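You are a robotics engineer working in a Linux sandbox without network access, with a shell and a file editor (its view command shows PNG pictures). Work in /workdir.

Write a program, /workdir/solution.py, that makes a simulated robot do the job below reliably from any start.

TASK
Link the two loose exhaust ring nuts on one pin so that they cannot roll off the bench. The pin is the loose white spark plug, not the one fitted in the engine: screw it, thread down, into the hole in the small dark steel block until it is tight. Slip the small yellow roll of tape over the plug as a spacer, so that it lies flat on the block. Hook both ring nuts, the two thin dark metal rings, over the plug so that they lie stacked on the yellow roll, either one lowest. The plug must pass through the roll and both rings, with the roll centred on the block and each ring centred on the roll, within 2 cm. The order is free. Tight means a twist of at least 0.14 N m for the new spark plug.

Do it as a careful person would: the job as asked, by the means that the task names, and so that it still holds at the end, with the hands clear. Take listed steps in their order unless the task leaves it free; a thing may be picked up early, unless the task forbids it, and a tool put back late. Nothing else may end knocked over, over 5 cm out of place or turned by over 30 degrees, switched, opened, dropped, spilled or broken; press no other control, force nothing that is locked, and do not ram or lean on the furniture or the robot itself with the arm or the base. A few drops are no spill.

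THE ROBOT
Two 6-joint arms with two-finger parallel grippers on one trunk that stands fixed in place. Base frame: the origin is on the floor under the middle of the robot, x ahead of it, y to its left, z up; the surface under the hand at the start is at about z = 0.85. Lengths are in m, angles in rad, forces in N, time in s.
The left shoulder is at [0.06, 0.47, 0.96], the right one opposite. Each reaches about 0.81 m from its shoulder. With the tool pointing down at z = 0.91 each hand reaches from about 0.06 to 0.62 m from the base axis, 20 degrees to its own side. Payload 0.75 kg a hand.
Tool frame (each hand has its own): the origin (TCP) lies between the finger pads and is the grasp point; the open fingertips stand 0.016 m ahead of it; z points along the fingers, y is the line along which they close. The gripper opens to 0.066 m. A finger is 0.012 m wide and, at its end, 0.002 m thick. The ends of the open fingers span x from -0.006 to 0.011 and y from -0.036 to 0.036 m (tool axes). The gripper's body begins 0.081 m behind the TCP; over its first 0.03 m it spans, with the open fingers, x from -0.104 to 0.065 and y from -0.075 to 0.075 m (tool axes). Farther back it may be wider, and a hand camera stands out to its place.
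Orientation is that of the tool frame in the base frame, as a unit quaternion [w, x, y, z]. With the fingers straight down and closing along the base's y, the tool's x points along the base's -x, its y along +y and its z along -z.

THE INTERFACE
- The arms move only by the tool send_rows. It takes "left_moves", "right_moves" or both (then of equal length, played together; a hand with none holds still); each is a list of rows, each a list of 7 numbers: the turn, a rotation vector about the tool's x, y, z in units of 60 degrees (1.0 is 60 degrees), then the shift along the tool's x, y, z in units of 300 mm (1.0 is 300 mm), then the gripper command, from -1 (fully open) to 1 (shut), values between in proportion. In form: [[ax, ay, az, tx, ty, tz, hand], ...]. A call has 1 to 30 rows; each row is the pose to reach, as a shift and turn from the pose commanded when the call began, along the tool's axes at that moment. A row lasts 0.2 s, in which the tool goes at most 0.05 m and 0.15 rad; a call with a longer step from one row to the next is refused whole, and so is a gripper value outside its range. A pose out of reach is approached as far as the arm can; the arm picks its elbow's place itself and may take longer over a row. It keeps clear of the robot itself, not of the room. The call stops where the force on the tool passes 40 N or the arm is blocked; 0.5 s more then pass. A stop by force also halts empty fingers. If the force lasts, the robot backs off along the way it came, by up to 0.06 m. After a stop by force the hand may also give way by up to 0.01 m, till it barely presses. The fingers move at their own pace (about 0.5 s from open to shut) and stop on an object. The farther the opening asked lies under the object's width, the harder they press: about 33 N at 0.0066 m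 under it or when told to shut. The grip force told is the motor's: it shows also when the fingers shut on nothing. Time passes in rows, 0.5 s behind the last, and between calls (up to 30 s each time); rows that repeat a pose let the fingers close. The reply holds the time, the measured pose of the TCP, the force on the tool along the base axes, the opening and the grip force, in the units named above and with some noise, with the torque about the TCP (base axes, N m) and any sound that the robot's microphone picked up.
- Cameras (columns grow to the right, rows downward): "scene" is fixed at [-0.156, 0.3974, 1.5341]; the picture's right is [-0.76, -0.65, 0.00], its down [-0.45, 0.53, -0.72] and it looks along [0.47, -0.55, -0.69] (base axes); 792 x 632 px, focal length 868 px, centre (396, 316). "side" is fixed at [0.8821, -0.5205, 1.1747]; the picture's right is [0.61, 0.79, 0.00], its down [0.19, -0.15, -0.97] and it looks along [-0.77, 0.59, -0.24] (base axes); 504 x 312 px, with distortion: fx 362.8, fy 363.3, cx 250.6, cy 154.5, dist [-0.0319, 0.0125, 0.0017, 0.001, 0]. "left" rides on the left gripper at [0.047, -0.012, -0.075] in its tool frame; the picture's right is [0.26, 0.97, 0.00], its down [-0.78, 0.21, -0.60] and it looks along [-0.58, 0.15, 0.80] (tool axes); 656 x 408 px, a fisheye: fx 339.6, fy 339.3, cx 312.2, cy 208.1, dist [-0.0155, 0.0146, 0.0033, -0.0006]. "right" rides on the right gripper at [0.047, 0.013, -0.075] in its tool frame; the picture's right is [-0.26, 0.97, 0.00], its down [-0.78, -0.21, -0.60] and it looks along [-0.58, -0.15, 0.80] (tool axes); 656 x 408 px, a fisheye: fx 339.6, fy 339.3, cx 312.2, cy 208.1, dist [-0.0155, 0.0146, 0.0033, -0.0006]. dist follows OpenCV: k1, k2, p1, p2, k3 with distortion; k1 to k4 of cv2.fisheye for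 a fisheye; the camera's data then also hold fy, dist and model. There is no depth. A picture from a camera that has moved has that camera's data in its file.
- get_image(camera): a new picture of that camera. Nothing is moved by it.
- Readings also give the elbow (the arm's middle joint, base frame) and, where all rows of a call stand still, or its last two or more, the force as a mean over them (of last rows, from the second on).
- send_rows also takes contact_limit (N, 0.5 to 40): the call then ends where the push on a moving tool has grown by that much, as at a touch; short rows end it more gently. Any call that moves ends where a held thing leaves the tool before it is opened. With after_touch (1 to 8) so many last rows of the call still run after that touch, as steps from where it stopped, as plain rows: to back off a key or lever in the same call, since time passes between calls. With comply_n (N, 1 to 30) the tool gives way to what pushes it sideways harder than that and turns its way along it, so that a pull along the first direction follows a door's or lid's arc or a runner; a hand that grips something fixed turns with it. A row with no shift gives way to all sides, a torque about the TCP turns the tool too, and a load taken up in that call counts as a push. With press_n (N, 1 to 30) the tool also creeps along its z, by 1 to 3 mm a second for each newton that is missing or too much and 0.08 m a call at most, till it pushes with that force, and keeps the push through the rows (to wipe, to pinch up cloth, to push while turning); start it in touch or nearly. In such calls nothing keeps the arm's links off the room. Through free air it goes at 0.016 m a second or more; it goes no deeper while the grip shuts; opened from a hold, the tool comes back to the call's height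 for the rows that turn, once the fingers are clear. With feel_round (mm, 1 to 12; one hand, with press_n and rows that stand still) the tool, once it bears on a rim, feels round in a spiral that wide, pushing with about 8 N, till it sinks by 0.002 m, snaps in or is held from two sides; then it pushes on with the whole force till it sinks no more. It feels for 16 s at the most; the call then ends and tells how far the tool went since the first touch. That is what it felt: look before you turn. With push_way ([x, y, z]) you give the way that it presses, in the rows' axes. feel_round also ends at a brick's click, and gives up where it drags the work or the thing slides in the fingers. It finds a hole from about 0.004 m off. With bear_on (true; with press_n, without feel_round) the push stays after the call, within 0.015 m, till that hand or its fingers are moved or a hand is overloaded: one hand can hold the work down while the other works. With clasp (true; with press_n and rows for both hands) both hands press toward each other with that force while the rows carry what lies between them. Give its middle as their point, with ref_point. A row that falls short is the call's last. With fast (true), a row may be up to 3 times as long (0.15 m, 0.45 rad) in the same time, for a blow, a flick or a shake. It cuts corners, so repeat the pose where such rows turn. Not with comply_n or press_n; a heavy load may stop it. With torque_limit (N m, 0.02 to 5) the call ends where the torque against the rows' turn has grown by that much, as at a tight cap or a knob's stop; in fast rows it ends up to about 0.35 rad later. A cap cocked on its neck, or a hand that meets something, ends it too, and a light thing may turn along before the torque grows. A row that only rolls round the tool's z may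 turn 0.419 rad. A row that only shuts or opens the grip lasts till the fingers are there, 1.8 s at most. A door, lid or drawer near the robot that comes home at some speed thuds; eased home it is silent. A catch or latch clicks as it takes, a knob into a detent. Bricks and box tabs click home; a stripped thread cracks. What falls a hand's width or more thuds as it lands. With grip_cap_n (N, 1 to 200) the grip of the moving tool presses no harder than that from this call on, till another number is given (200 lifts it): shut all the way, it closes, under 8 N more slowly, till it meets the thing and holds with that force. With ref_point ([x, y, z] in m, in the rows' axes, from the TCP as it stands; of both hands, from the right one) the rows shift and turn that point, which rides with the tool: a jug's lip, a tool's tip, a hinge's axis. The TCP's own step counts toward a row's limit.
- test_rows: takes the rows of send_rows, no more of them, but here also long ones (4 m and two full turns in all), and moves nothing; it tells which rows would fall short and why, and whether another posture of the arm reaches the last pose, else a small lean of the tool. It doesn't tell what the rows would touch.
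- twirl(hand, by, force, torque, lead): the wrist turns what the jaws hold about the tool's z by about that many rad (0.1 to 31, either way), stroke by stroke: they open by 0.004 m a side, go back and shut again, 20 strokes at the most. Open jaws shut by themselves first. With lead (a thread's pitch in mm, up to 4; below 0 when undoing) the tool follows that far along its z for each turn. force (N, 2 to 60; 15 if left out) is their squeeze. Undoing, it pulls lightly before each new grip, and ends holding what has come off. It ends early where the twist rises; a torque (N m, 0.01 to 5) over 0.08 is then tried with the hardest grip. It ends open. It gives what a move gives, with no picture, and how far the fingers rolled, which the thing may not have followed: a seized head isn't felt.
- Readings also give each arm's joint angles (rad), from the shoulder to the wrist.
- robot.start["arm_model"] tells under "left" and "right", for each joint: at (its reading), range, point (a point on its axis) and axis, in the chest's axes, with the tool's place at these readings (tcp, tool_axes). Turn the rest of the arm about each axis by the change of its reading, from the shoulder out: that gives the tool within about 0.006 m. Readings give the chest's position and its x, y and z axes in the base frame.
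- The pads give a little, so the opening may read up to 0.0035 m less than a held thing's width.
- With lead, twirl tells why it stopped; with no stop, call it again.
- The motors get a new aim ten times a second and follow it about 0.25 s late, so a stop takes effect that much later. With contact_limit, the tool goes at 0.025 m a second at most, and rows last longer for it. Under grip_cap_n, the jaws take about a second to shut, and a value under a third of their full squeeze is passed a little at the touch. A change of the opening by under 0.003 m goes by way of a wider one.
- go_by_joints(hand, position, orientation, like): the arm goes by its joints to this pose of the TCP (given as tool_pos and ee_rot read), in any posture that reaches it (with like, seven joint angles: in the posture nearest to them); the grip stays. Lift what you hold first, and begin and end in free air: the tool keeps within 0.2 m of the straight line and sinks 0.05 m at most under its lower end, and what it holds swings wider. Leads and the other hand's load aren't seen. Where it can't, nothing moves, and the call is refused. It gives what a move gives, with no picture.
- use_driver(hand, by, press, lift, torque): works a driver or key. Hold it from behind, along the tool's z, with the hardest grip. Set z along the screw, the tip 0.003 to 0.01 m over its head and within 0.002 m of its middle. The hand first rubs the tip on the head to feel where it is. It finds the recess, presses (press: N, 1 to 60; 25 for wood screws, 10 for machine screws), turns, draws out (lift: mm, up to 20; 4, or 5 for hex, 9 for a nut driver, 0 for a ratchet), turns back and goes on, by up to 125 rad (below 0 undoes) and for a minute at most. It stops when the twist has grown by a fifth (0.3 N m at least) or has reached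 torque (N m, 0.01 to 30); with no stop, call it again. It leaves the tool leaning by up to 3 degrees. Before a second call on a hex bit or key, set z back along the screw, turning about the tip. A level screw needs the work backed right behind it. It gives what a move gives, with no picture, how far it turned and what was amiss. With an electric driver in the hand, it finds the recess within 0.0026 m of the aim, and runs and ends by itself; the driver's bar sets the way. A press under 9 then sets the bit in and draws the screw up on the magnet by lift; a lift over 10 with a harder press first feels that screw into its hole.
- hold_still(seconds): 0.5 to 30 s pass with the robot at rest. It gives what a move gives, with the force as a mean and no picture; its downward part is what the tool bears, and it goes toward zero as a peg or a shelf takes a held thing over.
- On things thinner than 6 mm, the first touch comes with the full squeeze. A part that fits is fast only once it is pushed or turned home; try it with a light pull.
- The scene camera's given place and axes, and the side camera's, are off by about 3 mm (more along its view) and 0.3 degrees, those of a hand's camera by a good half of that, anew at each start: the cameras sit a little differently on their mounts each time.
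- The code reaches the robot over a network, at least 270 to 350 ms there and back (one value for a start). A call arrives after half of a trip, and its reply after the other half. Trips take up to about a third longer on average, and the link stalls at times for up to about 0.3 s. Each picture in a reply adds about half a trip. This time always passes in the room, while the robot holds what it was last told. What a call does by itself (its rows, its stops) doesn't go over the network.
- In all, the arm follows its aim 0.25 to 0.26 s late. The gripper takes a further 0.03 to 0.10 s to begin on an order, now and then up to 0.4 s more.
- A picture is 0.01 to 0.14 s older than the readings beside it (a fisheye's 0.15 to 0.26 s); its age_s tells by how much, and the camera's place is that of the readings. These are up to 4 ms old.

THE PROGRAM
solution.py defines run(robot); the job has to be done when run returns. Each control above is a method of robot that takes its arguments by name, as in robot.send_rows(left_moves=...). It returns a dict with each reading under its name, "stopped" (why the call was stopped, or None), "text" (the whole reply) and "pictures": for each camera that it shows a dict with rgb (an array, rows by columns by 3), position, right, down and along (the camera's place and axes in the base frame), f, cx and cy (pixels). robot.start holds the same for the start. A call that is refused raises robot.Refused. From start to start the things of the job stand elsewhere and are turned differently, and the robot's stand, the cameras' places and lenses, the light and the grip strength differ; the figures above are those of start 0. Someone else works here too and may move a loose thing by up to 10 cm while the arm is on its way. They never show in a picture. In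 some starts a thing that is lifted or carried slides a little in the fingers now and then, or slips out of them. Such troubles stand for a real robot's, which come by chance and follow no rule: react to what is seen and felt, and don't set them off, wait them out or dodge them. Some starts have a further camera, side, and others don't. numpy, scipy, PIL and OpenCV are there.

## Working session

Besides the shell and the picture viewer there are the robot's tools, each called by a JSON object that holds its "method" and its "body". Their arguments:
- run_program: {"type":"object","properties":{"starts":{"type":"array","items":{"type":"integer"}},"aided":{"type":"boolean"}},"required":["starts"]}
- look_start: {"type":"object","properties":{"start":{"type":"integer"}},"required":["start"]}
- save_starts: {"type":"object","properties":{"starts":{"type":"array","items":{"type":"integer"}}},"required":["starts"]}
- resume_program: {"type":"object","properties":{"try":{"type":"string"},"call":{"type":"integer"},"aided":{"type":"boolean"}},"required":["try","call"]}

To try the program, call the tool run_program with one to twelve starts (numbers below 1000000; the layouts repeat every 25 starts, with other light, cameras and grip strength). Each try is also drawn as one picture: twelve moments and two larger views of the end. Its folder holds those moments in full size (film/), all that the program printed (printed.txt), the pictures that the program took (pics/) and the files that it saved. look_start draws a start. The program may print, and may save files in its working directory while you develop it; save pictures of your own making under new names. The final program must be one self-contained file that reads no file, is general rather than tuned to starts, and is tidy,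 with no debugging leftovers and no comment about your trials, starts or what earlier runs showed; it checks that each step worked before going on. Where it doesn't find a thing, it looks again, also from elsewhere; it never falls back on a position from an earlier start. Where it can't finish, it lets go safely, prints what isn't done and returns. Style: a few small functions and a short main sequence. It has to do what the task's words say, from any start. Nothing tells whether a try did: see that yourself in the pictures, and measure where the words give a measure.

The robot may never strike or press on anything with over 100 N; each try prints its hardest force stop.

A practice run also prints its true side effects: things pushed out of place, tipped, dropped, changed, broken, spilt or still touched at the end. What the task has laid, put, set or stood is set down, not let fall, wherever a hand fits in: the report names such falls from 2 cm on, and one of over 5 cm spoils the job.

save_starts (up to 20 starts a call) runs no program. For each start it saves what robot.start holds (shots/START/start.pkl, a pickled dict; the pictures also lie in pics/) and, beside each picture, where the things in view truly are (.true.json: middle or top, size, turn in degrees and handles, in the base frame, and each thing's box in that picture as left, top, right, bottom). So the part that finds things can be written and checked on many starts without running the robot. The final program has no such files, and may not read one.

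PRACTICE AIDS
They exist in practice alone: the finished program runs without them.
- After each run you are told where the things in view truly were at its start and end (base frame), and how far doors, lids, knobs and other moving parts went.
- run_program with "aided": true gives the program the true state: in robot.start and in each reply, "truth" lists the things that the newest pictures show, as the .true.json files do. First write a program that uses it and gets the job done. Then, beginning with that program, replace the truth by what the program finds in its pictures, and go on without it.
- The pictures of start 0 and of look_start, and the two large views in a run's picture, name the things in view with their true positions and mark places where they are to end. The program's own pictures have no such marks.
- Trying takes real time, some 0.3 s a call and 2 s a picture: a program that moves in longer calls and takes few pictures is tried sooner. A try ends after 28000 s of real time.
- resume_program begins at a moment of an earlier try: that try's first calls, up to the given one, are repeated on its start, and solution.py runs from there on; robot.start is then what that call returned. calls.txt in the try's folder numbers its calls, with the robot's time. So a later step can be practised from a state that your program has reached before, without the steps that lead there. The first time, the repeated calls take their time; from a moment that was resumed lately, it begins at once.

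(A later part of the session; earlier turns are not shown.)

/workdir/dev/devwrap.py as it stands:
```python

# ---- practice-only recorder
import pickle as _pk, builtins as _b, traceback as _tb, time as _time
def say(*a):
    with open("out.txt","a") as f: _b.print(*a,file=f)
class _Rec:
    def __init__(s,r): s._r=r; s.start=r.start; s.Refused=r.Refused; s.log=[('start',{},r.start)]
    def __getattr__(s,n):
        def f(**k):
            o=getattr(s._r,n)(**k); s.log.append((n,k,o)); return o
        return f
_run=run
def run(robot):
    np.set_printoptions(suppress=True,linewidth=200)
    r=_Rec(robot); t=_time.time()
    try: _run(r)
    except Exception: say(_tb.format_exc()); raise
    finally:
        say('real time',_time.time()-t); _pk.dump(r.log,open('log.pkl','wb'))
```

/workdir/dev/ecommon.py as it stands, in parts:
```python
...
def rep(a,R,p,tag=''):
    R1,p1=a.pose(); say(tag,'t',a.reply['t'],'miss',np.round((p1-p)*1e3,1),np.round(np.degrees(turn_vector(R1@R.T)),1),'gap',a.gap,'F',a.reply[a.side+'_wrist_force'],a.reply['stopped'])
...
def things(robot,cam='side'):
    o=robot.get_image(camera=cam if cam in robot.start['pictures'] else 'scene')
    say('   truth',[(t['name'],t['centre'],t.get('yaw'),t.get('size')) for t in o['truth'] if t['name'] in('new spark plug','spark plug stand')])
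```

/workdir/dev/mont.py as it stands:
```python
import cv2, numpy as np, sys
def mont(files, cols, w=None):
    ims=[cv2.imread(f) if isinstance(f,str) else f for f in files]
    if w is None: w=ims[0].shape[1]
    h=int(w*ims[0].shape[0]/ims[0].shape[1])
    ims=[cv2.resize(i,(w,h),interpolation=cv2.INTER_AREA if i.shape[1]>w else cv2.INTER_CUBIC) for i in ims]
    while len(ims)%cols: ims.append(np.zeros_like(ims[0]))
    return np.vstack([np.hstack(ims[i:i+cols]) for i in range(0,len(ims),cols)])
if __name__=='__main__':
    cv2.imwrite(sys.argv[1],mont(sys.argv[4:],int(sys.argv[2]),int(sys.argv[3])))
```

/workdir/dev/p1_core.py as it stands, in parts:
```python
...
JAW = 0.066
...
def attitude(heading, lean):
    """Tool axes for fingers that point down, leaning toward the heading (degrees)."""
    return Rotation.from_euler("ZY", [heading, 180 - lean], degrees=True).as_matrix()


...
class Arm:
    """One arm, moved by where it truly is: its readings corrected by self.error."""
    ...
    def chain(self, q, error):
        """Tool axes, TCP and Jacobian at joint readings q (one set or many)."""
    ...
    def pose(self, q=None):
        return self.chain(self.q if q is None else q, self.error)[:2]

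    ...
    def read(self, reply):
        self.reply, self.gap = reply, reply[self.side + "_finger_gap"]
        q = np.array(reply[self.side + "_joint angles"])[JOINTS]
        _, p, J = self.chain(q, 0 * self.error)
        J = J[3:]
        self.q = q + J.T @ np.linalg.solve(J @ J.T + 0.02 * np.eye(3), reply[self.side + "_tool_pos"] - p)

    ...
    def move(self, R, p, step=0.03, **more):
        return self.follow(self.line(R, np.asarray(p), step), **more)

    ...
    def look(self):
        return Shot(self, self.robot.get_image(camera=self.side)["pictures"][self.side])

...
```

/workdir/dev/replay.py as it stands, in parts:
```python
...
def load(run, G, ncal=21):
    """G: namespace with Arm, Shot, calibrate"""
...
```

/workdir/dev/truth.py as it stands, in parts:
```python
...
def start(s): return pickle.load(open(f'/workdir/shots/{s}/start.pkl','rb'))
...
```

{"method": "run_program", "body": {"starts": [3], "aided": true}}

```text
start 3: the program ran to its end; ended at 173 s after 69 calls; force stops 0; side effects: plug new is still touched; picture: runs/008_start3/film.png
truly, at the start (base frame, m): spark plug stand middle [0.335, -0.14, 0.861], turned 48.0 degrees; insulating tape middle [0.527, -0.27, 0.86], turned 101.0 degrees; exhaust ring nut middle [0.279, -0.037, 0.854], turned -70.0 degrees; exhaust ring nut middle [0.316, 0.04, 0.855], turned 142.0 degrees; old spark plug middle [0.423, 0.436, 0.969], turned -84.0 degrees; new spark plug middle [0.34, -0.25, 0.887], turned -90.0 degrees; air box cover middle [0.397, 0.188, 1.079], turned -91.0 degrees; rusty footrest bar middle [0.382, 0.427, 0.859], turned -90.0 degrees; flywheel middle [0.341, 0.269, 0.924], turned to 0.4 degrees (shut 0.0, open 360.0); black air filter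 middle [0.396, 0.187, 1.068], turned -91.0 degrees; sale page middle [0.424, -0.365, 0.85], its own corners [[0.276, -0.218, 0.85], [0.272, -0.507, 0.854], [0.571, -0.513, 0.85], [0.576, -0.223, 0.85]], 100% lying open; headline page middle [0.463, 0.396, 0.85], its own corners [[0.303, 0.568, 0.852], [0.258, 0.282, 0.85], [0.623, 0.224, 0.85], [0.668, 0.51, 0.854]], 100% lying open; moped engine middle [0.425, 0.22, 0.953], turned -90.0 degrees; brake arm middle [0.562, 0.244, 1.033], turned to -0.0 degrees (shut 0.0, open 25.0); drive sprocket middle [0.339, 0.157, 0.929], turned to 0.0 degrees (shut 0.0, open 360.0); front wheel middle [0.622, 0.294, 1.029], turned -90.0 degrees
truly, at the end (base frame, m): spark plug stand middle [0.33, -0.135, 0.861], turned 47.0 degrees; insulating tape middle [0.526, -0.27, 0.86], turned 102.0 degrees; exhaust ring nut middle [0.279, -0.037, 0.854], turned -70.0 degrees; exhaust ring nut middle [0.316, 0.04, 0.855], turned 142.0 degrees; new spark plug middle [0.33, -0.135, 0.906], turned 84.0 degrees; yellow-edged page middle [0.407, 0.089, 0.85], its own corners [[0.29, 0.241, 0.85], [0.274, -0.048, 0.85], [0.523, -0.063, 0.85], [0.54, 0.227, 0.85]], 100% lying open; sale page middle [0.424, -0.366, 0.85], its own corners [[0.275, -0.221, 0.85], [0.274, -0.51, 0.854], [0.573, -0.512, 0.85], [0.575, -0.222, 0.85]], 100% lying open; taped carton middle [0.588, -0.014, 0.881], turned -91.0 degrees; drive sprocket middle [0.339, 0.157, 0.929], turned to 0.0 degrees (shut 0.0, open 360.0); air box cover middle [0.397, 0.188, 1.079], turned -91.0 degrees; black air filter middle [0.396, 0.187, 1.068], turned -91.0 degrees; gear lever middle [0.316, 0.175, 0.865], turned to -0.0 degrees (shut 0.0, open 24.0); flywheel middle [0.341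, 0.269, 0.924], turned to 0.4 degrees (shut 0.0, open 360.0); oil filler cap middle [0.456, 0.128, 1.029], turned -90.0 degrees; black saddle middle [0.611, -0.045, 0.986], turned -91.0 degrees; old spark plug middle [0.423, 0.436, 0.969], turned -84.0 degrees
truly, parts that move: flywheel turns from 0 (shut) to 360 (open) degrees: 0.4 at the start, 0.4 to 0.4 on the way, 0.4 at the end; brake arm turns from 0 (shut) to 25 (open) degrees: -0 at the start, -0 to -0 on the way, -0 at the end; drive sprocket turns from 0 (shut) to 360 (open) degrees: 0 at the start, 0 to 0 on the way, 0 at the end; gear lever turns from 0 (shut) to 24 (open) degrees: -0 at the start, -0 to -0 on the way, -0 at the end; left red clip turns from 0 (shut) to 80 (open) degrees: -0 at the start, -0 to -0 on the way, -0 at the end; yellow latch turns from 0 (shut) to 80 (open) degrees: -0 at the start, -0 to -0 on the way, -0 at the end; right red clip turns from 0 (shut) to 80 (open) degrees: -0 at the start, -0 to -0 on the way, -0 at the end
```

```bash
cd /workdir; cat runs/008_start3/out.txt | cut -c1-900; ls dev/cal*
```

```text
(np.float64(0.41539856986243207), 4264) 9.162086963653564
 t 92.7 miss [-1.5 -0.2 -0.2] [-0.3  0.   0.6] gap 0.0451 F [-11.1, -7.6, -3.9] None
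  t 94.1 miss [-0.3 -0.8 -1. ] [-0.2  0.2 -0.2] gap 0.0451 F [-12.4, -8.0, -2.1] None
 t 97.0 miss [3.  1.9 1.2] [ 0.6 -0.2 -0.6] gap 0.0451 F [2.5, 2.0, 6.8] None
  t 98.5 miss [-2.1 -0.  -1.7] [-0.4  0.4  0.2] gap 0.0451 F [12.0, 8.2, -0.8] None
   t 100.0 miss [ 1.1 -0.6 -0.7] [-0.1 -0.1  0.2] gap 0.0451 F [0.5, 0.9, -5.8] None
    t 101.5 miss [1.3 0.3 1.2] [ 0.2 -0.3 -0.2] gap 0.0451 F [7.2, 4.5, -5.5] None
 t 104.4 miss [-0.3 -0.8  1.3] [ 0.   0.2 -0.2] gap 0.019 F [-1.4, -1.3, 5.5] None
 t 106.6 miss [-2.3  0.2 -4.4] [-0.3  0.1  0.4] gap 0.019 F [-0.1, -1.5, -10.1] None
 t 109.2 miss [ 3.2 -4.5  2.3] [ 0.   0.1 -0.4] gap 0.019 F [-11.5, -14.1, -4.6] None
 t 110.7 miss [1.8 2.5 0.3] [ 0.1 -0.3  0. ] gap 0.019 F [-1.9, -3.0, 2.4] None
  t 112.2 miss [-0.6  0.1 -1.4] [-0.4  0.2 -0. ] gap 0.019 F [9.2, 10.4, -2.2] None
   t 113.7 miss [-1.1  0.2 -2.2] [-0.2  0.2 -0. ] gap 0.019 F [9.4, 12.0, -2.2] None
    t 115.2 miss [-1.1  0.3 -0.6] [-0.1  0.1 -0. ] gap 0.019 F [8.8, 10.6, -3.4] None
   truth [('spark plug stand', [0.335, -0.14, 0.861], 48.0, [0.08, 0.06, 0.022]), ('new spark plug', [0.335, -0.143, 0.912], -90.0, [0.023, 0.02, 0.074])]
TEXT: t: 134.8 | right_wrist_force: [-11.2, -15.9, 9.2] | right_mean force: [1.12, 0.6, 12.63] | right_wrist_torque: [0.19, -0.51, 0.01] | right_finger_gap: 0.019 | right_grasp_force: 27.3 | right joints allow a turn about the tool's z of: [2.618, -3.316] | the right tool went since the first touch: [-0.0062, 0.0046, -0.0017]
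   pose [ 0.3282 -0.1329  0.9086] [ 0.036  0.033 -0.999] q6 0.3910001255363892
   truth [('spark plug stand', [0.329, -0.137, 0.861], 49.0, [0.08, 0.06, 0.022]), ('new spark plug', [0.329, -0.137, 0.907], -91.0, [0.023, 0.02, 0.074])]
TEXT: t: 171.6 | right_wrist_force: [-1.5, 0.3, -0.5] | right_wrist_torque: [-0.08, -0.28, 0.04] | right_finger_gap: 0.0221 | right_grasp_force: 13.1 | fingers rolled: 3.229 | strokes: 6 | stopped: the arm has no room for the strokes
   pose [ 0.3271 -0.133   0.9066] [ 0.012  0.035 -0.999] q6 3.0560001902433362
   truth [('spark plug stand', [0.33, -0.135, 0.861], 47.0, [0.08, 0.06, 0.022]), ('new spark plug', [0.33, -0.135, 0.906], 84.0, [0.023, 0.02, 0.074])]
real time 237.55892157554626
dev/cal_0.24740_339.6.pkl
```

```bash
cd /workdir/runs/008_start3/pics; ls *.png | tail -12; python ../../../dev/mont.py /workdir/dev/m1.png 3 560 $(ls *.png | tail -9)
```

```text
053_right.png
055_right.png
059_right.png
065_right.png
068_right.png
070_right.png
077_right.png
078_side.png
081_right.png
082_side.png
085_side.png
086_right.png
```

View /workdir/dev/m1.png

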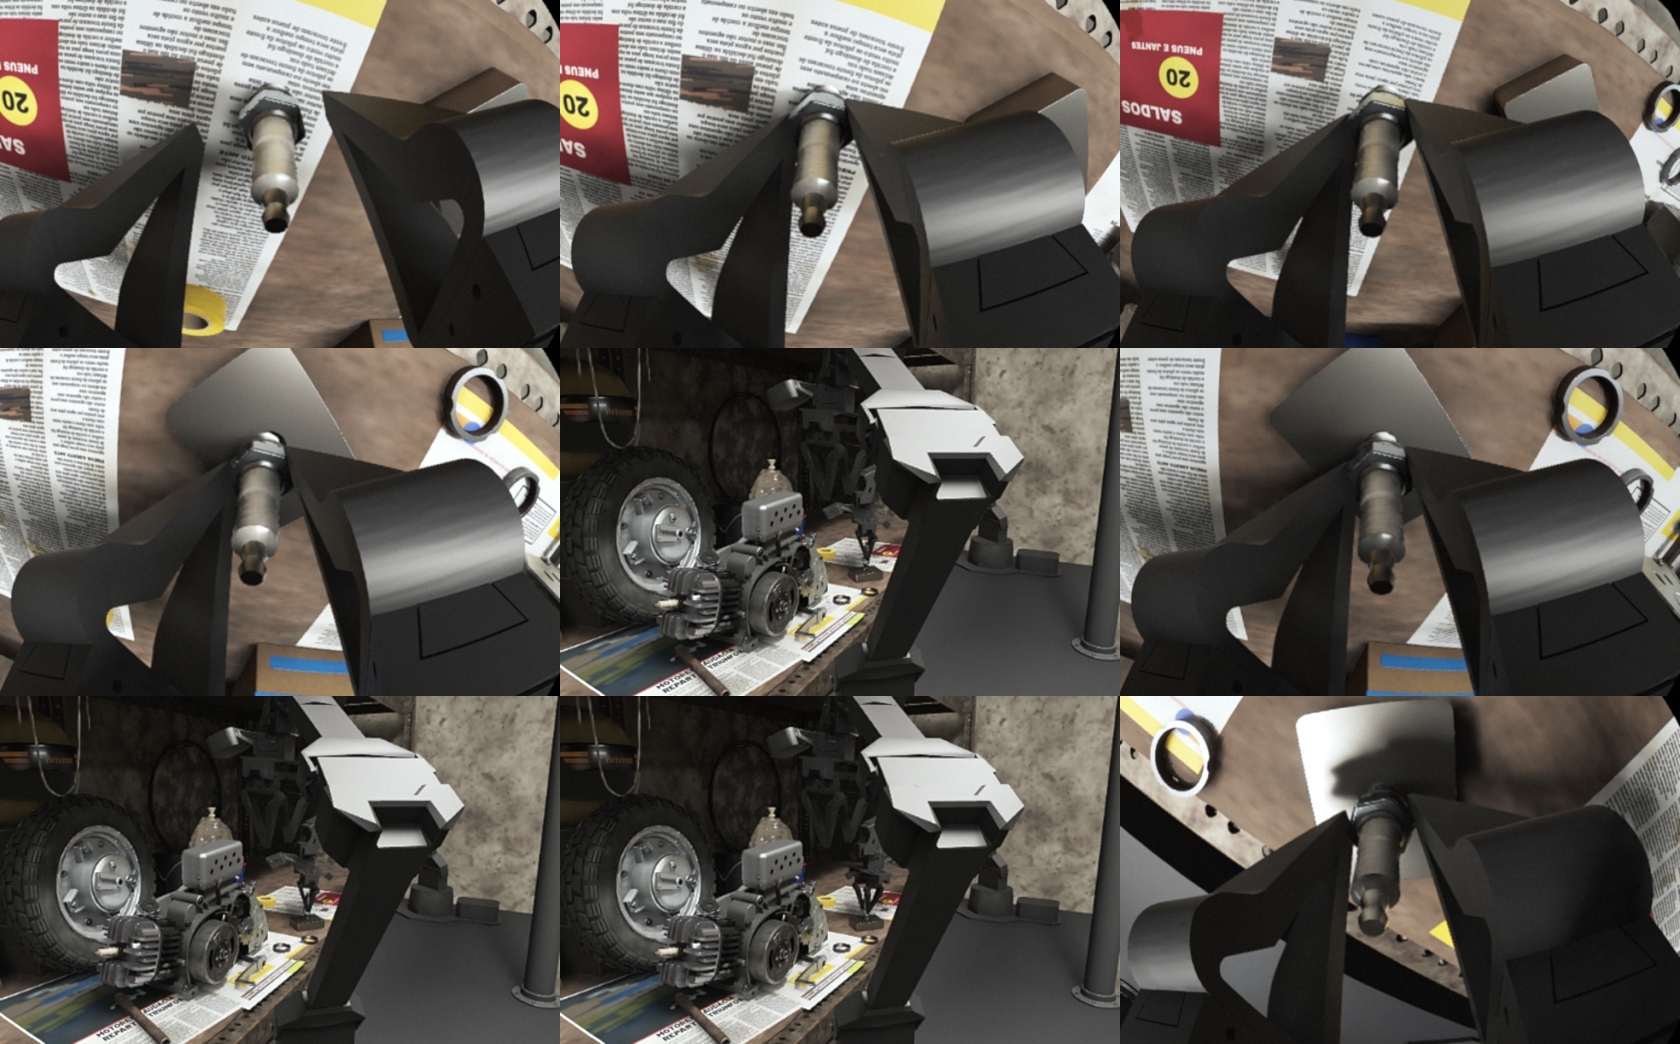

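```bash
cd /workdir/dev; tail -12 ../runs/008_start3/calls.txt | cut -c1-160
cat >> ecommon.py <<'E'
def resumed(robot,run):
    st=pickle.load(open(f'/workdir/runs/{run}/log.pkl','rb'))[0][2]; now=robot.start; robot.start=st
    L,A=Arm(robot,'left'),Arm(robot,'right')
    L.error,A.error=pickle.load(open('/workdir/dev/cal_%.5f_%.1f.pkl'%(st['pictures']['right']['position'][0],st['pictures']['right']['f']),'rb'))
    o=robot.hold_still(seconds=0.5)
    for a in (L,A): a.read(o); a.command=a.q.copy()
    return L,A
def tq(a): return np.array(a.reply[a.side+'_wrist_torque'])[2]
def sound(a): return [l for l in a.reply['text'].split('\n') if 'sound' in l or 'heard' in l]
E
cat > e4.py <<'E'
def run(robot):
    L,A=resumed(robot,'008_start3'); things(robot)
    def rows(angles,grip,dz=0,**k):
        o=robot.send_rows(right_moves=[[0,0,a/np.radians(60),0,0,dz*(i+1)/len(angles)/0.3,1-2*g/JAW] for i,(a,g) in enumerate(zip(angles,grip))],**k); A.read(o)
        return o
    S=np.radians(120)
    rows([0]*4,[0.032]*4); things(robot)
    rows(list(np.linspace(0,-S/2,4)[1:])+[-S/2]*6,[0.032]*4+[0]*5,dz=0.0)
    for k in range(34):
        g=A.gap; q=A.q[5]
        rows(list(np.linspace(0,S,15)[1:])+[S]*0,[0]*14,dz=0.0004,torque_limit=0.1)
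        say(k,'t',A.reply['t'],'gap',g,A.gap,'turned',round(A.q[5]-q,3),'tq',tq(A),np.round(A.pose()[1],4),A.reply['right_wrist_force'],A.reply['stopped'],sound(A))
        if k%4==0 or A.reply['stopped']: things(robot)
        if A.reply['stopped']: break
        rows([0]*3+list(np.linspace(0,-S,7)[1:])+[-S]*5,[0.032]*10+[0]*4)
    A.look()
    for k in range(8):
        q=A.q[5]; rows([0.02,0.02,0.02],[0]*3)
        say('more',round(A.q[5]-q,3),'tq',tq(A),A.reply['right_wrist_force'],A.reply['stopped'],sound(A)); things(robot)
E
cat p1_core.py ecommon.py e4.py devwrap.py > ../solution.py
```

```text
58 110.7 s send_rows
59 112.2 s send_rows
60 113.7 s send_rows
61 115.2 s send_rows
62 115.5 s get_image
63 116.1 s get_image
64 134.8 s send_rows
65 135.1 s get_image
66 135.7 s get_image
67 171.6 s twirl
68 172.0 s get_image
69 172.5 s get_image
```

{"method": "resume_program", "body": {"try": "008_start3", "call": 64, "aided": true}}

```text
start 3: the program ran to its end; ended at 406 s after 78 calls; force stops 0; side effects: plug stand is still touched; plug new is still touched; picture: runs/009_start3/film.png
truly, at the start (base frame, m): spark plug stand middle [0.335, -0.14, 0.861], turned 48.0 degrees; insulating tape middle [0.527, -0.27, 0.86], turned 101.0 degrees; exhaust ring nut middle [0.279, -0.037, 0.854], turned -70.0 degrees; exhaust ring nut middle [0.316, 0.04, 0.855], turned 142.0 degrees; old spark plug middle [0.423, 0.436, 0.969], turned -84.0 degrees; new spark plug middle [0.34, -0.25, 0.887], turned -90.0 degrees; air box cover middle [0.397, 0.188, 1.079], turned -91.0 degrees; rusty footrest bar middle [0.382, 0.427, 0.859], turned -90.0 degrees; flywheel middle [0.341, 0.269, 0.924], turned to 0.4 degrees (shut 0.0, open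 360.0); black air filter middle [0.396, 0.187, 1.068], turned -91.0 degrees; sale page middle [0.424, -0.365, 0.85], its own corners [[0.276, -0.218, 0.85], [0.272, -0.507, 0.854], [0.571, -0.513, 0.85], [0.576, -0.223, 0.85]], 100% lying open; headline page middle [0.463, 0.396, 0.85], its own corners [[0.303, 0.568, 0.852], [0.258, 0.282, 0.85], [0.623, 0.224, 0.85], [0.668, 0.51, 0.854]], 100% lying open; moped engine middle [0.425, 0.22, 0.953], turned -90.0 degrees; brake arm middle [0.562, 0.244, 1.033], turned to -0.0 degrees (shut 0.0, open 25.0); drive sprocket middle [0.339, 0.157, 0.929], turned to 0.0 degrees (shut 0.0, open 360.0); front wheel middle [0.622, 0.294, 1.029], turned -90.0 degrees
truly, at the end (base frame, m): spark plug stand middle [0.329, -0.134, 0.861], turned 41.0 degrees; insulating tape middle [0.526, -0.27, 0.86], turned 102.0 degrees; exhaust ring nut middle [0.279, -0.037, 0.854], turned -70.0 degrees; exhaust ring nut middle [0.316, 0.04, 0.855], turned 142.0 degrees; new spark plug middle [0.329, -0.134, 0.897], turned 174.0 degrees; yellow-edged page middle [0.407, 0.089, 0.85], its own corners [[0.29, 0.241, 0.85], [0.274, -0.048, 0.85], [0.523, -0.063, 0.85], [0.54, 0.227, 0.85]], 100% lying open; sale page middle [0.424, -0.366, 0.85], its own corners [[0.275, -0.221, 0.85], [0.274, -0.51, 0.854], [0.573, -0.512, 0.85], [0.575, -0.222, 0.85]], 100% lying open; taped carton middle [0.588, -0.014, 0.881], turned -91.0 degrees; drive sprocket middle [0.339, 0.157, 0.929], turned to 0.0 degrees (shut 0.0, open 360.0); air box cover middle [0.397, 0.188, 1.079], turned -91.0 degrees; black air filter middle [0.396, 0.187, 1.068], turned -91.0 degrees; gear lever middle [0.316, 0.175, 0.865], turned to -0.0 degrees (shut 0.0, open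 24.0); flywheel middle [0.341, 0.269, 0.924], turned to 0.4 degrees (shut 0.0, open 360.0); black saddle middle [0.611, -0.045, 0.986], turned -91.0 degrees; oil filler cap middle [0.456, 0.128, 1.029], turned -90.0 degrees; advert page middle [0.387, 0.19, 0.85], its own corners [[0.246, 0.308, 0.85], [0.239, 0.083, 0.853], [0.528, 0.073, 0.85], [0.536, 0.297, 0.85]], 100% lying open
truly, parts that move: flywheel turns from 0 (shut) to 360 (open) degrees: 0.4 at the start, 0.4 to 0.4 on the way, 0.4 at the end; brake arm turns from 0 (shut) to 25 (open) degrees: -0 at the start, -0 to -0 on the way, -0 at the end; drive sprocket turns from 0 (shut) to 360 (open) degrees: 0 at the start, 0 to 0 on the way, 0 at the end; gear lever turns from 0 (shut) to 24 (open) degrees: -0 at the start, -0 to -0 on the way, -0 at the end; left red clip turns from 0 (shut) to 80 (open) degrees: -0 at the start, -0 to -0 on the way, -0 at the end; yellow latch turns from 0 (shut) to 80 (open) degrees: -0 at the start, -0 to -0 on the way, -0 at the end; right red clip turns from 0 (shut) to 80 (open) degrees: -0 at the start, -0 to -0 on the way, -0 at the end
```

```bash
cd /workdir; cat runs/009*/out.txt | sed "s/'spark plug stand'/B/; s/'new spark plug'/P/; s/\[0.08, 0.06, 0.022\]//" | cut -c1-250
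```

```text
   truth [(B, [0.329, -0.137, 0.861], 49.0, ), (P, [0.329, -0.136, 0.907], -91.0, [0.023, 0.02, 0.074])]
   truth [(B, [0.329, -0.136, 0.861], 49.0, ), (P, [0.329, -0.136, 0.907], -91.0, [0.023, 0.02, 0.074])]
0 t 148.9 gap 0.019 0.019 turned 2.08 tq 0.12 [ 0.329  -0.1337  0.8997] [0.3, -1.7, 7.7] None []
   truth [(B, [0.329, -0.135, 0.861], 48.0, ), (P, [0.329, -0.135, 0.907], 150.0, [0.023, 0.02, 0.074])]
1 t 158.9 gap 0.019 0.019 turned 2.076 tq 0.09 [ 0.328  -0.1323  0.8985] [0.9, -0.7, 6.6] None []
2 t 169.0 gap 0.019 0.019 turned 2.082 tq 0.13 [ 0.3275 -0.1321  0.8977] [-0.9, -2.9, 0.7] None []
3 t 178.4 gap 0.019 0.019 turned 2.075 tq 0.04 [ 0.3271 -0.1321  0.8974] [1.9, 1.0, 6.2] None []
4 t 187.8 gap 0.019 0.019 turned 2.077 tq 0.11 [ 0.3273 -0.1316  0.8967] [-3.0, -5.8, -0.1] None []
   truth [(B, [0.329, -0.134, 0.861], 46.0, ), (P, [0.329, -0.134, 0.905], 31.0, [0.023, 0.02, 0.074])]
5 t 198.9 gap 0.019 0.019 turned 2.085 tq 0.09 [ 0.3263 -0.1312  0.8964] [-1.5, -2.7, 1.9] None []
6 t 208.7 gap 0.019 0.019 turned 2.09 tq 0.03 [ 0.3258 -0.1311  0.8958] [3.3, 3.1, 5.3] None []
7 t 217.7 gap 0.019 0.019 turned 2.087 tq 0.12 [ 0.3265 -0.1309  0.8953] [-2.2, -3.3, 1.1] None []
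8 t 226.2 gap 0.019 0.019 turned 2.08 tq 0.05 [ 0.3262 -0.131   0.8946] [0.1, -1.3, 3.6] None []
   truth [(B, [0.328, -0.134, 0.861], 46.0, ), (P, [0.328, -0.134, 0.903], -90.0, [0.023, 0.02, 0.074])]
9 t 234.9 gap 0.019 0.019 turned 2.075 tq 0.1 [ 0.3264 -0.1311  0.8943] [-1.8, -1.7, 0.8] None []
10 t 244.7 gap 0.019 0.019 turned 2.091 tq -0.01 [ 0.3258 -0.1307  0.8938] [3.4, 4.5, 2.4] None []
11 t 256.1 gap 0.019 0.019 turned 2.082 tq 0.09 [ 0.326  -0.1311  0.8934] [-2.4, -2.8, 2.1] None []
12 t 266.7 gap 0.019 0.019 turned 2.091 tq 0.0 [ 0.3264 -0.1312  0.8928] [3.5, 2.6, 3.4] None []
   truth [(B, [0.328, -0.134, 0.861], 45.0, ), (P, [0.328, -0.134, 0.902], 150.0, [0.023, 0.02, 0.074])]
13 t 278.2 gap 0.019 0.019 turned 2.085 tq 0.07 [ 0.3261 -0.1309  0.8923] [3.4, 1.0, 5.6] None []
14 t 287.6 gap 0.019 0.019 turned 2.081 tq 0.11 [ 0.326 -0.131  0.892] [-1.4, -2.2, 0.7] None []
15 t 297.4 gap 0.019 0.019 turned 2.084 tq 0.05 [ 0.3255 -0.1308  0.8914] [5.6, 7.1, 5.1] None []
16 t 308.0 gap 0.019 0.019 turned 2.09 tq 0.01 [ 0.326  -0.131   0.8911] [3.2, 3.4, 5.5] None []
   truth [(B, [0.328, -0.133, 0.861], 45.0, ), (P, [0.328, -0.133, 0.9], 30.0, [0.023, 0.02, 0.074])]
17 t 319.9 gap 0.019 0.019 turned 2.092 tq 0.05 [ 0.3257 -0.1307  0.8905] [0.0, 0.6, 2.5] None []
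18 t 327.8 gap 0.019 0.019 turned 2.085 tq 0.01 [ 0.326  -0.131   0.8902] [-3.6, -2.7, 0.0] None []
19 t 337.9 gap 0.019 0.019 turned 2.09 tq 0.03 [ 0.326  -0.1309  0.8895] [3.7, 3.0, 5.4] None []
20 t 347.1 gap 0.019 0.019 turned 2.087 tq 0.04 [ 0.3259 -0.1309  0.8893] [3.7, 4.9, 5.8] None []
   truth [(B, [0.328, -0.133, 0.861], 44.0, ), (P, [0.328, -0.133, 0.898], -90.0, [0.023, 0.02, 0.074])]
21 t 358.4 gap 0.019 0.019 turned 2.078 tq 0.04 [ 0.3258 -0.1307  0.8888] [5.0, 7.2, 6.1] None []
22 t 368.9 gap 0.019 0.019 turned 2.092 tq 0.05 [ 0.3254 -0.1305  0.8882] [3.3, 2.7, 4.4] None []
23 t 379.5 gap 0.019 0.019 turned 2.075 tq 0.1 [ 0.3257 -0.1307  0.888 ] [-3.7, -3.8, -0.4] None []
24 t 389.0 gap 0.019 0.019 turned 1.515 tq -0.05 [ 0.3267 -0.1309  0.8876] [-1.9, -2.0, 0.0] stopped in row 11 (right hand): the torque grew by the amount asked; the commanded pose is now the measured one []
   truth [(B, [0.329, -0.134, 0.861], 41.0, ), (P, [0.329, -0.134, 0.897], -176.0, [0.023, 0.02, 0.074])]
more 0.005 tq 0.09 [-1.9, -2.0, -1.2] None []
   truth [(B, [0.329, -0.134, 0.861], 41.0, ), (P, [0.329, -0.134, 0.897], -177.0, [0.023, 0.02, 0.074])]
more 0.019 tq 0.08 [-1.6, -2.8, 0.0] None []
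   truth [(B, [0.329, -0.134, 0.861], 41.0, ), (P, [0.329, -0.134, 0.897], -178.0, [0.023, 0.02, 0.074])]
more 0.021 tq 0.09 [2.1, 2.3, -0.1] None []
   truth [(B, [0.329, -0.134, 0.861], 41.0, ), (P, [0.329, -0.134, 0.897], -179.0, [0.023, 0.02, 0.074])]
more 0.019 tq 0.06 [2.4, 2.9, -0.3] None []
   truth [(B, [0.329, -0.134, 0.861], 41.0, ), (P, [0.329, -0.134, 0.897], 180.0, [0.023, 0.02, 0.074])]
more 0.019 tq 0.07 [2.1, 2.5, 0.6] None []
   truth [(B, [0.329, -0.134, 0.861], 41.0, ), (P, [0.329, -0.134, 0.897], 178.0, [0.023, 0.02, 0.074])]
more 0.021 tq 0.06 [-2.4, -3.1, -2.6] None []
   truth [(B, [0.329, -0.134, 0.861], 41.0, ), (P, [0.329, -0.134, 0.897], 177.0, [0.023, 0.02, 0.074])]
more 0.02 tq 0.04 [0.7, 2.5, -1.3] None []
   truth [(B, [0.329, -0.134, 0.861], 41.0, ), (P, [0.329, -0.134, 0.897], 176.0, [0.023, 0.02, 0.074])]
more 0.028 tq 0.04 [1.8, 0.3, 1.0] None []
   truth [(B, [0.329, -0.134, 0.861], 41.0, ), (P, [0.329, -0.134, 0.897], 174.0, [0.023, 0.02, 0.074])]
real time 530.9192585945129
```

```bash
cd /workdir/dev; tail -24 ../runs/009_start3/calls.txt | head -10| cut -c1-160
cat >> ecommon.py <<'E'
def tau(a):
    R,p,J=a.chain(a.q,0*a.error); return J.T@np.r_[a.reply[a.side+'_wrist_torque'],a.reply[a.side+'_wrist_force']]
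def yaws(robot,cam='side'):
    o=robot.get_image(camera=cam if cam in robot.start['pictures'] else 'scene')
    return [(t['name'][:3],t['centre'],t.get('yaw')) for t in o['truth'] if t['name'] in('new spark plug','spark plug stand')]
E
cat > e4.py <<'E'
def run(robot):
    L,A=resumed(robot,'008_start3'); things(robot)
    def rows(angles,grip,dz=0,**k):
        o=robot.send_rows(right_moves=[[0,0,a/np.radians(60),0,0,dz*(i+1)/len(angles)/0.3,1-2*g/JAW] for i,(a,g) in enumerate(zip(angles,grip))],**k); A.read(o)
        return o
    S=np.radians(120)
    rows([0]*3+list(np.linspace(0,-S,7)[1:])+[-S]*2,[0.032]*11,dz=-0.008)
    rows([0]*5,[0]*5); q=A.q[5]; c=0
    def log(tag): say(tag,'cmd %.3f q %.3f'%(c,A.q[5]-q),'tau6 %.3f'%tau(A)[5],A.gap,np.round(A.pose()[1],4),A.reply['right_mean force'],A.reply['stopped'],sound(A),yaws(robot))
    for k in range(20):
        rows([0.15]*3,[0]*3); c+=0.15; log(k)
        if abs(tau(A)[5])>0.13: break
    for k in range(4):
        rows([0.04]*3,[0]*3); c+=0.04; log('s')
    for k in range(4):
        rows([0]*3,[0]*3,dz=0.005); log('press')
        for j in range(3):
            rows([0.03]*3,[0]*3); c+=0.03; log(' s')
E
cat p1_core.py ecommon.py e4.py devwrap.py > ../solution.py
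```

```text
119 363.6 s send_rows
120 368.9 s send_rows
121 373.9 s send_rows
122 379.5 s send_rows
123 384.0 s send_rows
124 389.0 s send_rows
125 389.4 s get_image
126 389.9 s get_image
127 391.5 s send_rows
128 391.9 s get_image
```

{"method": "resume_program", "body": {"try": "009_start3", "call": 122, "aided": true}}

```text
start 3: the program crashed; ended at 399 s after 15 calls; force stops 0; side effects: plug new is still touched; picture: runs/010_start3/film.png
truly, at the start (base frame, m): spark plug stand middle [0.335, -0.14, 0.861], turned 48.0 degrees; insulating tape middle [0.527, -0.27, 0.86], turned 101.0 degrees; exhaust ring nut middle [0.279, -0.037, 0.854], turned -70.0 degrees; exhaust ring nut middle [0.316, 0.04, 0.855], turned 142.0 degrees; old spark plug middle [0.423, 0.436, 0.969], turned -84.0 degrees; new spark plug middle [0.34, -0.25, 0.887], turned -90.0 degrees; air box cover middle [0.397, 0.188, 1.079], turned -91.0 degrees; rusty footrest bar middle [0.382, 0.427, 0.859], turned -90.0 degrees; flywheel middle [0.341, 0.269, 0.924], turned to 0.4 degrees (shut 0.0, open 360.0); black air filter middle [0.396, 0.187, 1.068], turned -91.0 degrees; sale page middle [0.424, -0.365, 0.85], its own corners [[0.276, -0.218, 0.85], [0.272, -0.507, 0.854], [0.571, -0.513, 0.85], [0.576, -0.223, 0.85]], 100% lying open; headline page middle [0.463, 0.396, 0.85], its own corners [[0.303, 0.568, 0.852], [0.258, 0.282, 0.85], [0.623, 0.224, 0.85], [0.668, 0.51, 0.854]], 100% lying open; moped engine middle [0.425, 0.22, 0.953], turned -90.0 degrees; brake arm middle [0.562, 0.244, 1.033], turned to -0.0 degrees (shut 0.0, open 25.0); drive sprocket middle [0.339, 0.157, 0.929], turned to 0.0 degrees (shut 0.0, open 360.0); front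 wheel middle [0.622, 0.294, 1.029], turned -90.0 degrees
truly, at the end (base frame, m): spark plug stand middle [0.327, -0.133, 0.861], turned 39.0 degrees; insulating tape middle [0.526, -0.27, 0.86], turned 102.0 degrees; exhaust ring nut middle [0.279, -0.037, 0.854], turned -70.0 degrees; exhaust ring nut middle [0.316, 0.04, 0.855], turned 142.0 degrees; new spark plug middle [0.327, -0.133, 0.897], turned -108.0 degrees; yellow-edged page middle [0.407, 0.089, 0.85], its own corners [[0.29, 0.241, 0.85], [0.274, -0.048, 0.85], [0.523, -0.063, 0.85], [0.54, 0.227, 0.85]], 100% lying open; sale page middle [0.424, -0.366, 0.85], its own corners [[0.275, -0.221, 0.85], [0.274, -0.51, 0.854], [0.573, -0.512, 0.85], [0.575, -0.222, 0.85]], 100% lying open; taped carton middle [0.588, -0.014, 0.881], turned -91.0 degrees; drive sprocket middle [0.339, 0.157, 0.929], turned to 0.0 degrees (shut 0.0, open 360.0); air box cover middle [0.397, 0.188, 1.079], turned -91.0 degrees; black air filter middle [0.396, 0.187, 1.068], turned -91.0 degrees; gear lever middle [0.316, 0.175, 0.865], turned to -0.0 degrees (shut 0.0, open 24.0); flywheel middle [0.341, 0.269, 0.924], turned to 0.4 degrees (shut 0.0, open 360.0); black saddle middle [0.611, -0.045, 0.986], turned -91.0 degrees; oil filler cap middle [0.456, 0.128, 1.029], turned -90.0 degrees; old spark plug middle [0.423, 0.436, 0.969], turned -84.0 degrees
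truly, parts that move: flywheel turns from 0 (shut) to 360 (open) degrees: 0.4 at the start, 0.4 to 0.4 on the way, 0.4 at the end; brake arm turns from 0 (shut) to 25 (open) degrees: -0 at the start, -0 to -0 on the way, -0 at the end; drive sprocket turns from 0 (shut) to 360 (open) degrees: 0 at the start, 0 to 0 on the way, 0 at the end; gear lever turns from 0 (shut) to 24 (open) degrees: -0 at the start, -0 to -0 on the way, -0 at the end
Traceback (most recent call last):
  File "solution.py", line 324, in run
    try: _run(r)
         ~~~~^^^
  File "solution.py", line 306, in run
    rows([0]*3,[0]*3,dz=0.005); log('press')
                                ~~~^^^^^^^^^
  File "solution.py", line 299, in log
    def log(tag): say(tag,'cmd %.3f q %.3f'%(c,A.q[5]-q),'tau6 %.3f'%tau(A)[5],A.gap,np.round(A.pose()[1],4),A.reply['right_mean force'],A.reply['stopped'],sound(A),yaws(robot))
                                                                                                             ~~~~~~~^^^^^^^^^^^^^^^^^^^^
KeyError: 'right_mean force'
```

```bash
cd /workdir; cat runs/010*/out.txt | cut -c1-250
```

```text
   truth [('spark plug stand', [0.328, -0.133, 0.861], 44.0, [0.08, 0.06, 0.022]), ('new spark plug', [0.328, -0.133, 0.897], -90.0, [0.023, 0.02, 0.074])]
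0 cmd 0.150 q 0.135 tau6 -0.136 0.019 [ 0.3241 -0.1323  0.8893] [-1.83, -2.13, -0.96] None [] [('spa', [0.327, -0.133, 0.861], 42.0), ('new', [0.327, -0.133, 0.897], -98.0)]
s cmd 0.190 q 0.170 tau6 -0.124 0.019 [ 0.324  -0.1324  0.8893] [-1.53, -0.89, 0.05] None [] [('spa', [0.327, -0.133, 0.861], 41.0), ('new', [0.327, -0.133, 0.897], -100.0)]
s cmd 0.230 q 0.220 tau6 -0.027 0.019 [ 0.3245 -0.1326  0.8892] [4.76, 4.36, -0.1] None [] [('spa', [0.327, -0.134, 0.861], 40.0), ('new', [0.327, -0.134, 0.897], -103.0)]
s cmd 0.270 q 0.259 tau6 -0.104 0.019 [ 0.3244 -0.1326  0.8892] [-2.05, -3.37, -0.05] None [] [('spa', [0.327, -0.134, 0.861], 40.0), ('new', [0.327, -0.134, 0.897], -105.0)]
s cmd 0.310 q 0.292 tau6 -0.114 0.019 [ 0.3244 -0.1325  0.8892] [-1.12, -1.65, -0.09] None [] [('spa', [0.327, -0.134, 0.861], 39.0), ('new', [0.327, -0.134, 0.897], -107.0)]
Traceback (most recent call last):
  File "solution.py", line 324, in run
    try: _run(r)
         ~~~~^^^
  File "solution.py", line 306, in run
    rows([0]*3,[0]*3,dz=0.005); log('press')
                                ~~~^^^^^^^^^
  File "solution.py", line 299, in log
    def log(tag): say(tag,'cmd %.3f q %.3f'%(c,A.q[5]-q),'tau6 %.3f'%tau(A)[5],A.gap,np.round(A.pose()[1],4),A.reply['right_mean force'],A.reply['stopped'],sound(A),yaws(robot))
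                                                                                                             ~~~~~~~^^^^^^^^^^^^^^^^^^^^
KeyError: 'right_mean force'

real time 45.129544734954834
```

```bash
cd /workdir/dev; cat > e4.py <<'E'
def run(robot):
    L,A=resumed(robot,'008_start3'); things(robot)
    def rows(angles,grip,dz=0,**k):
        o=robot.send_rows(right_moves=[[0,0,a/np.radians(60),0,0,dz*(i+1)/len(angles)/0.3,1-2*g/JAW] for i,(a,g) in enumerate(zip(angles,grip))],**k); A.read(o)
        return o
    R=attitude(90,0); p=np.array([0.3265,-0.131,0.894])
    A.move(*A.pose(),opening=0.034,rest=3)
    for k in range(4): A.move(R,p); rep(A,R,p)
    rows([0]*5,[0]*5); q=A.q[5]; c=0
    def log(tag): say(tag,'cmd %.3f lag %.0f'%(c,1e3*(c-A.q[5]+q)),'tau6 %.3f'%tau(A)[5],A.gap,np.round(A.pose()[1],4),A.reply['right_wrist_force'],A.reply['stopped'],sound(A),yaws(robot))
    for k in range(14):
        rows([0.15]*3,[0]*3); c+=0.15; log(k)
    for k in range(3):
        rows([0]*3,[0]*3,dz=0.008); log('press')
        for j in range(3):
            rows([0.06]*3,[0]*3); c+=0.06; log(' s')
E
cat p1_core.py ecommon.py e4.py devwrap.py > ../solution.py
```

```text
(no output)
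```

{"method": "resume_program", "body": {"try": "009_start3", "call": 122, "aided": true}}

```text
start 3: the program ran to its end; ended at 449 s after 60 calls; force stops 0; side effects: plug new is still touched; picture: runs/011_start3/film.png
truly, at the start (base frame, m): spark plug stand middle [0.335, -0.14, 0.861], turned 48.0 degrees; insulating tape middle [0.527, -0.27, 0.86], turned 101.0 degrees; exhaust ring nut middle [0.279, -0.037, 0.854], turned -70.0 degrees; exhaust ring nut middle [0.316, 0.04, 0.855], turned 142.0 degrees; old spark plug middle [0.423, 0.436, 0.969], turned -84.0 degrees; new spark plug middle [0.34, -0.25, 0.887], turned -90.0 degrees; air box cover middle [0.397, 0.188, 1.079], turned -91.0 degrees; rusty footrest bar middle [0.382, 0.427, 0.859], turned -90.0 degrees; flywheel middle [0.341, 0.269, 0.924], turned to 0.4 degrees (shut 0.0, open 360.0); black air filter middle [0.396, 0.187, 1.068], turned -91.0 degrees; sale page middle [0.424, -0.365, 0.85], its own corners [[0.276, -0.218, 0.85], [0.272, -0.507, 0.854], [0.571, -0.513, 0.85], [0.576, -0.223, 0.85]], 100% lying open; headline page middle [0.463, 0.396, 0.85], its own corners [[0.303, 0.568, 0.852], [0.258, 0.282, 0.85], [0.623, 0.224, 0.85], [0.668, 0.51, 0.854]], 100% lying open; moped engine middle [0.425, 0.22, 0.953], turned -90.0 degrees; brake arm middle [0.562, 0.244, 1.033], turned to -0.0 degrees (shut 0.0, open 25.0); drive sprocket middle [0.339, 0.157, 0.929], turned to 0.0 degrees (shut 0.0, open 360.0); front wheel middle [0.622, 0.294, 1.029], turned -90.0 degrees
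truly, at the end (base frame, m): spark plug stand middle [0.331, -0.127, 0.861], turned -23.0 degrees; insulating tape middle [0.526, -0.27, 0.86], turned 102.0 degrees; exhaust ring nut middle [0.279, -0.037, 0.854], turned -70.0 degrees; exhaust ring nut middle [0.316, 0.04, 0.855], turned 142.0 degrees; new spark plug middle [0.331, -0.127, 0.897], turned 118.0 degrees; yellow-edged page middle [0.407, 0.089, 0.85], its own corners [[0.29, 0.241, 0.85], [0.274, -0.048, 0.85], [0.523, -0.063, 0.85], [0.54, 0.227, 0.85]], 100% lying open; sale page middle [0.424, -0.366, 0.85], its own corners [[0.275, -0.221, 0.85], [0.274, -0.51, 0.854], [0.573, -0.512, 0.85], [0.575, -0.222, 0.85]], 100% lying open; taped carton middle [0.588, -0.014, 0.881], turned -91.0 degrees; drive sprocket middle [0.339, 0.157, 0.929], turned to 0.0 degrees (shut 0.0, open 360.0); air box cover middle [0.397, 0.188, 1.079], turned -91.0 degrees; gear lever middle [0.316, 0.175, 0.865], turned to -0.0 degrees (shut 0.0, open 24.0); black air filter middle [0.396, 0.187, 1.068], turned -91.0 degrees; oil filler cap middle [0.456, 0.128, 1.029], turned -90.0 degrees; black saddle middle [0.611, -0.045, 0.986], turned -91.0 degrees; flywheel middle [0.341, 0.269, 0.924], turned to 0.4 degrees (shut 0.0, open 360.0); advert page middle [0.387, 0.19, 0.85], its own corners [[0.246, 0.308, 0.85], [0.239, 0.083, 0.853], [0.528, 0.073, 0.85], [0.536, 0.297, 0.85]], 100% lying open
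truly, parts that move: flywheel turns from 0 (shut) to 360 (open) degrees: 0.4 at the start, 0.4 to 0.4 on the way, 0.4 at the end; brake arm turns from 0 (shut) to 25 (open) degrees: -0 at the start, -0 to -0 on the way, -0 at the end; drive sprocket turns from 0 (shut) to 360 (open) degrees: 0 at the start, 0 to 0 on the way, 0 at the end; gear lever turns from 0 (shut) to 24 (open) degrees: -0 at the start, -0 to -0 on the way, -0 at the end
```

```bash
cd /workdir; cat runs/011*/out.txt | cut -c1-250
```

```text
   truth [('spark plug stand', [0.328, -0.133, 0.861], 44.0, [0.08, 0.06, 0.022]), ('new spark plug', [0.328, -0.133, 0.897], -90.0, [0.023, 0.02, 0.074])]
 t 390.1 miss [-0.6 -1.1 -4.1] [-0.2  0.2 -0. ] gap 0.0341 F [-7.6, -10.5, -0.5] None
 t 391.5 miss [-0.6 -1.1 -1.4] [-0.4  0.3 -0. ] gap 0.0341 F [1.2, 3.7, -6.6] None
 t 393.0 miss [ 0.5  0.1 -0.5] [-0.2  0.1 -0. ] gap 0.0341 F [-2.2, -3.4, -6.3] None
 t 394.5 miss [1.2 1.9 0. ] [ 0.4 -0.3 -0.1] gap 0.0341 F [12.8, 14.9, -0.9] None
0 cmd 0.150 lag 3 tau6 -0.048 0.019 [ 0.3269 -0.1291  0.8939] [8.4, 10.5, 0.2] None [] [('spa', [0.329, -0.133, 0.861], 43.0), ('new', [0.329, -0.133, 0.897], -98.0)]
1 cmd 0.300 lag -0 tau6 -0.031 0.019 [ 0.3268 -0.1294  0.894 ] [6.0, 6.7, -1.1] None [] [('spa', [0.329, -0.134, 0.861], 43.0), ('new', [0.329, -0.134, 0.897], -107.0)]
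2 cmd 0.450 lag 5 tau6 -0.002 0.019 [ 0.3267 -0.1299  0.894 ] [1.0, 0.4, -4.2] None [] [('spa', [0.328, -0.134, 0.861], 43.0), ('new', [0.328, -0.134, 0.897], -115.0)]
3 cmd 0.600 lag -1 tau6 -0.033 0.019 [ 0.3264 -0.13    0.8941] [0.2, 0.2, -3.7] None [] [('spa', [0.327, -0.134, 0.861], 35.0), ('new', [0.328, -0.134, 0.897], -124.0)]
4 cmd 0.750 lag -8 tau6 0.012 0.019 [ 0.3256 -0.1296  0.8939] [8.6, 9.8, 0.5] None [] [('spa', [0.327, -0.133, 0.861], 26.0), ('new', [0.327, -0.134, 0.897], -133.0)]
5 cmd 0.900 lag -8 tau6 -0.009 0.019 [ 0.3253 -0.1297  0.8939] [3.9, 4.4, -0.4] None [] [('spa', [0.327, -0.134, 0.861], 25.0), ('new', [0.327, -0.134, 0.897], -141.0)]
6 cmd 1.050 lag -3 tau6 -0.079 0.019 [ 0.3251 -0.1301  0.8939] [5.3, 6.7, 0.4] None [] [('spa', [0.326, -0.134, 0.861], 19.0), ('new', [0.326, -0.134, 0.897], -150.0)]
7 cmd 1.200 lag -5 tau6 -0.030 0.019 [ 0.3252 -0.13    0.8939] [4.5, 6.8, -0.5] None [] [('spa', [0.326, -0.134, 0.861], 14.0), ('new', [0.326, -0.134, 0.897], -158.0)]
8 cmd 1.350 lag -1 tau6 -0.069 0.019 [ 0.3252 -0.1301  0.894 ] [5.1, 7.0, -0.2] None [] [('spa', [0.326, -0.133, 0.861], 13.0), ('new', [0.326, -0.133, 0.897], -167.0)]
9 cmd 1.500 lag -5 tau6 0.022 0.019 [ 0.3248 -0.1303  0.8941] [3.5, 4.8, 0.0] None [] [('spa', [0.326, -0.133, 0.861], 9.0), ('new', [0.326, -0.134, 0.897], -176.0)]
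10 cmd 1.650 lag -3 tau6 -0.039 0.019 [ 0.325  -0.1304  0.8941] [4.5, 4.2, -0.3] None [] [('spa', [0.326, -0.133, 0.861], 1.0), ('new', [0.326, -0.133, 0.897], 176.0)]
11 cmd 1.800 lag -3 tau6 -0.030 0.019 [ 0.3251 -0.1305  0.8941] [-0.3, -1.0, -2.9] None [] [('spa', [0.326, -0.133, 0.861], -7.0), ('new', [0.326, -0.133, 0.897], 167.0)]
12 cmd 1.950 lag -7 tau6 -0.020 0.019 [ 0.3253 -0.1305  0.8942] [2.6, 3.4, -1.3] None [] [('spa', [0.327, -0.133, 0.861], -15.0), ('new', [0.326, -0.133, 0.897], 159.0)]
13 cmd 2.100 lag -5 tau6 -0.050 0.019 [ 0.3251 -0.1306  0.8942] [4.4, 4.0, -0.6] None [] [('spa', [0.326, -0.133, 0.861], -21.0), ('new', [0.326, -0.133, 0.897], 150.0)]
press cmd 2.100 lag -7 tau6 -0.020 0.019 [ 0.3266 -0.1285  0.8938] [4.4, 5.9, 4.9] None [] [('spa', [0.328, -0.131, 0.861], -22.0), ('new', [0.328, -0.131, 0.897], 150.0)]
 s cmd 2.160 lag -1 tau6 -0.094 0.019 [ 0.3267 -0.1284  0.8937] [0.6, 1.2, 1.9] None [] [('spa', [0.328, -0.131, 0.861], -22.0), ('new', [0.328, -0.131, 0.897], 147.0)]
 s cmd 2.220 lag 3 tau6 -0.103 0.019 [ 0.3266 -0.1285  0.8937] [0.6, 1.1, 1.1] None [] [('spa', [0.328, -0.131, 0.861], -22.0), ('new', [0.328, -0.131, 0.897], 143.0)]
 s cmd 2.280 lag 7 tau6 -0.103 0.019 [ 0.3266 -0.1285  0.8936] [0.9, 2.1, 2.0] None [] [('spa', [0.328, -0.131, 0.861], -22.0), ('new', [0.328, -0.131, 0.897], 140.0)]
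press cmd 2.280 lag 0 tau6 -0.021 0.019 [ 0.3276 -0.1275  0.8936] [3.8, 3.8, 13.2] None [] [('spa', [0.329, -0.129, 0.861], -22.0), ('new', [0.329, -0.129, 0.897], 139.0)]
 s cmd 2.340 lag -1 tau6 -0.065 0.019 [ 0.3276 -0.1275  0.8935] [2.8, 2.8, 13.8] None [] [('spa', [0.329, -0.129, 0.861], -22.0), ('new', [0.329, -0.129, 0.897], 136.0)]
 s cmd 2.400 lag -4 tau6 -0.055 0.019 [ 0.3276 -0.1275  0.8935] [1.1, 0.3, 13.4] None [] [('spa', [0.329, -0.129, 0.861], -22.0), ('new', [0.329, -0.129, 0.897], 132.0)]
 s cmd 2.460 lag 2 tau6 -0.057 0.019 [ 0.3276 -0.1276  0.8935] [1.0, 0.7, 12.9] None [] [('spa', [0.329, -0.129, 0.861], -22.0), ('new', [0.329, -0.129, 0.897], 129.0)]
press cmd 2.460 lag 2 tau6 -0.012 0.0192 [ 0.3287 -0.1262  0.8933] [2.2, 3.6, 22.4] None [] [('spa', [0.33, -0.128, 0.861], -22.0), ('new', [0.33, -0.128, 0.897], 129.0)]
 s cmd 2.520 lag 3 tau6 -0.076 0.0192 [ 0.3292 -0.1254  0.8933] [1.4, 0.2, 18.7] None [] [('spa', [0.331, -0.127, 0.861], -23.0), ('new', [0.331, -0.127, 0.897], 125.0)]
 s cmd 2.580 lag -0 tau6 -0.045 0.0192 [ 0.3291 -0.1254  0.8932] [-3.2, -4.9, 14.5] None [] [('spa', [0.331, -0.127, 0.861], -23.0), ('new', [0.331, -0.127, 0.897], 122.0)]
 s cmd 2.640 lag 4 tau6 -0.134 0.0192 [ 0.329  -0.1253  0.8932] [-0.1, -0.2, 16.6] None [] [('spa', [0.331, -0.127, 0.861], -23.0), ('new', [0.331, -0.127, 0.897], 118.0)]
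real time 210.59454321861267
```

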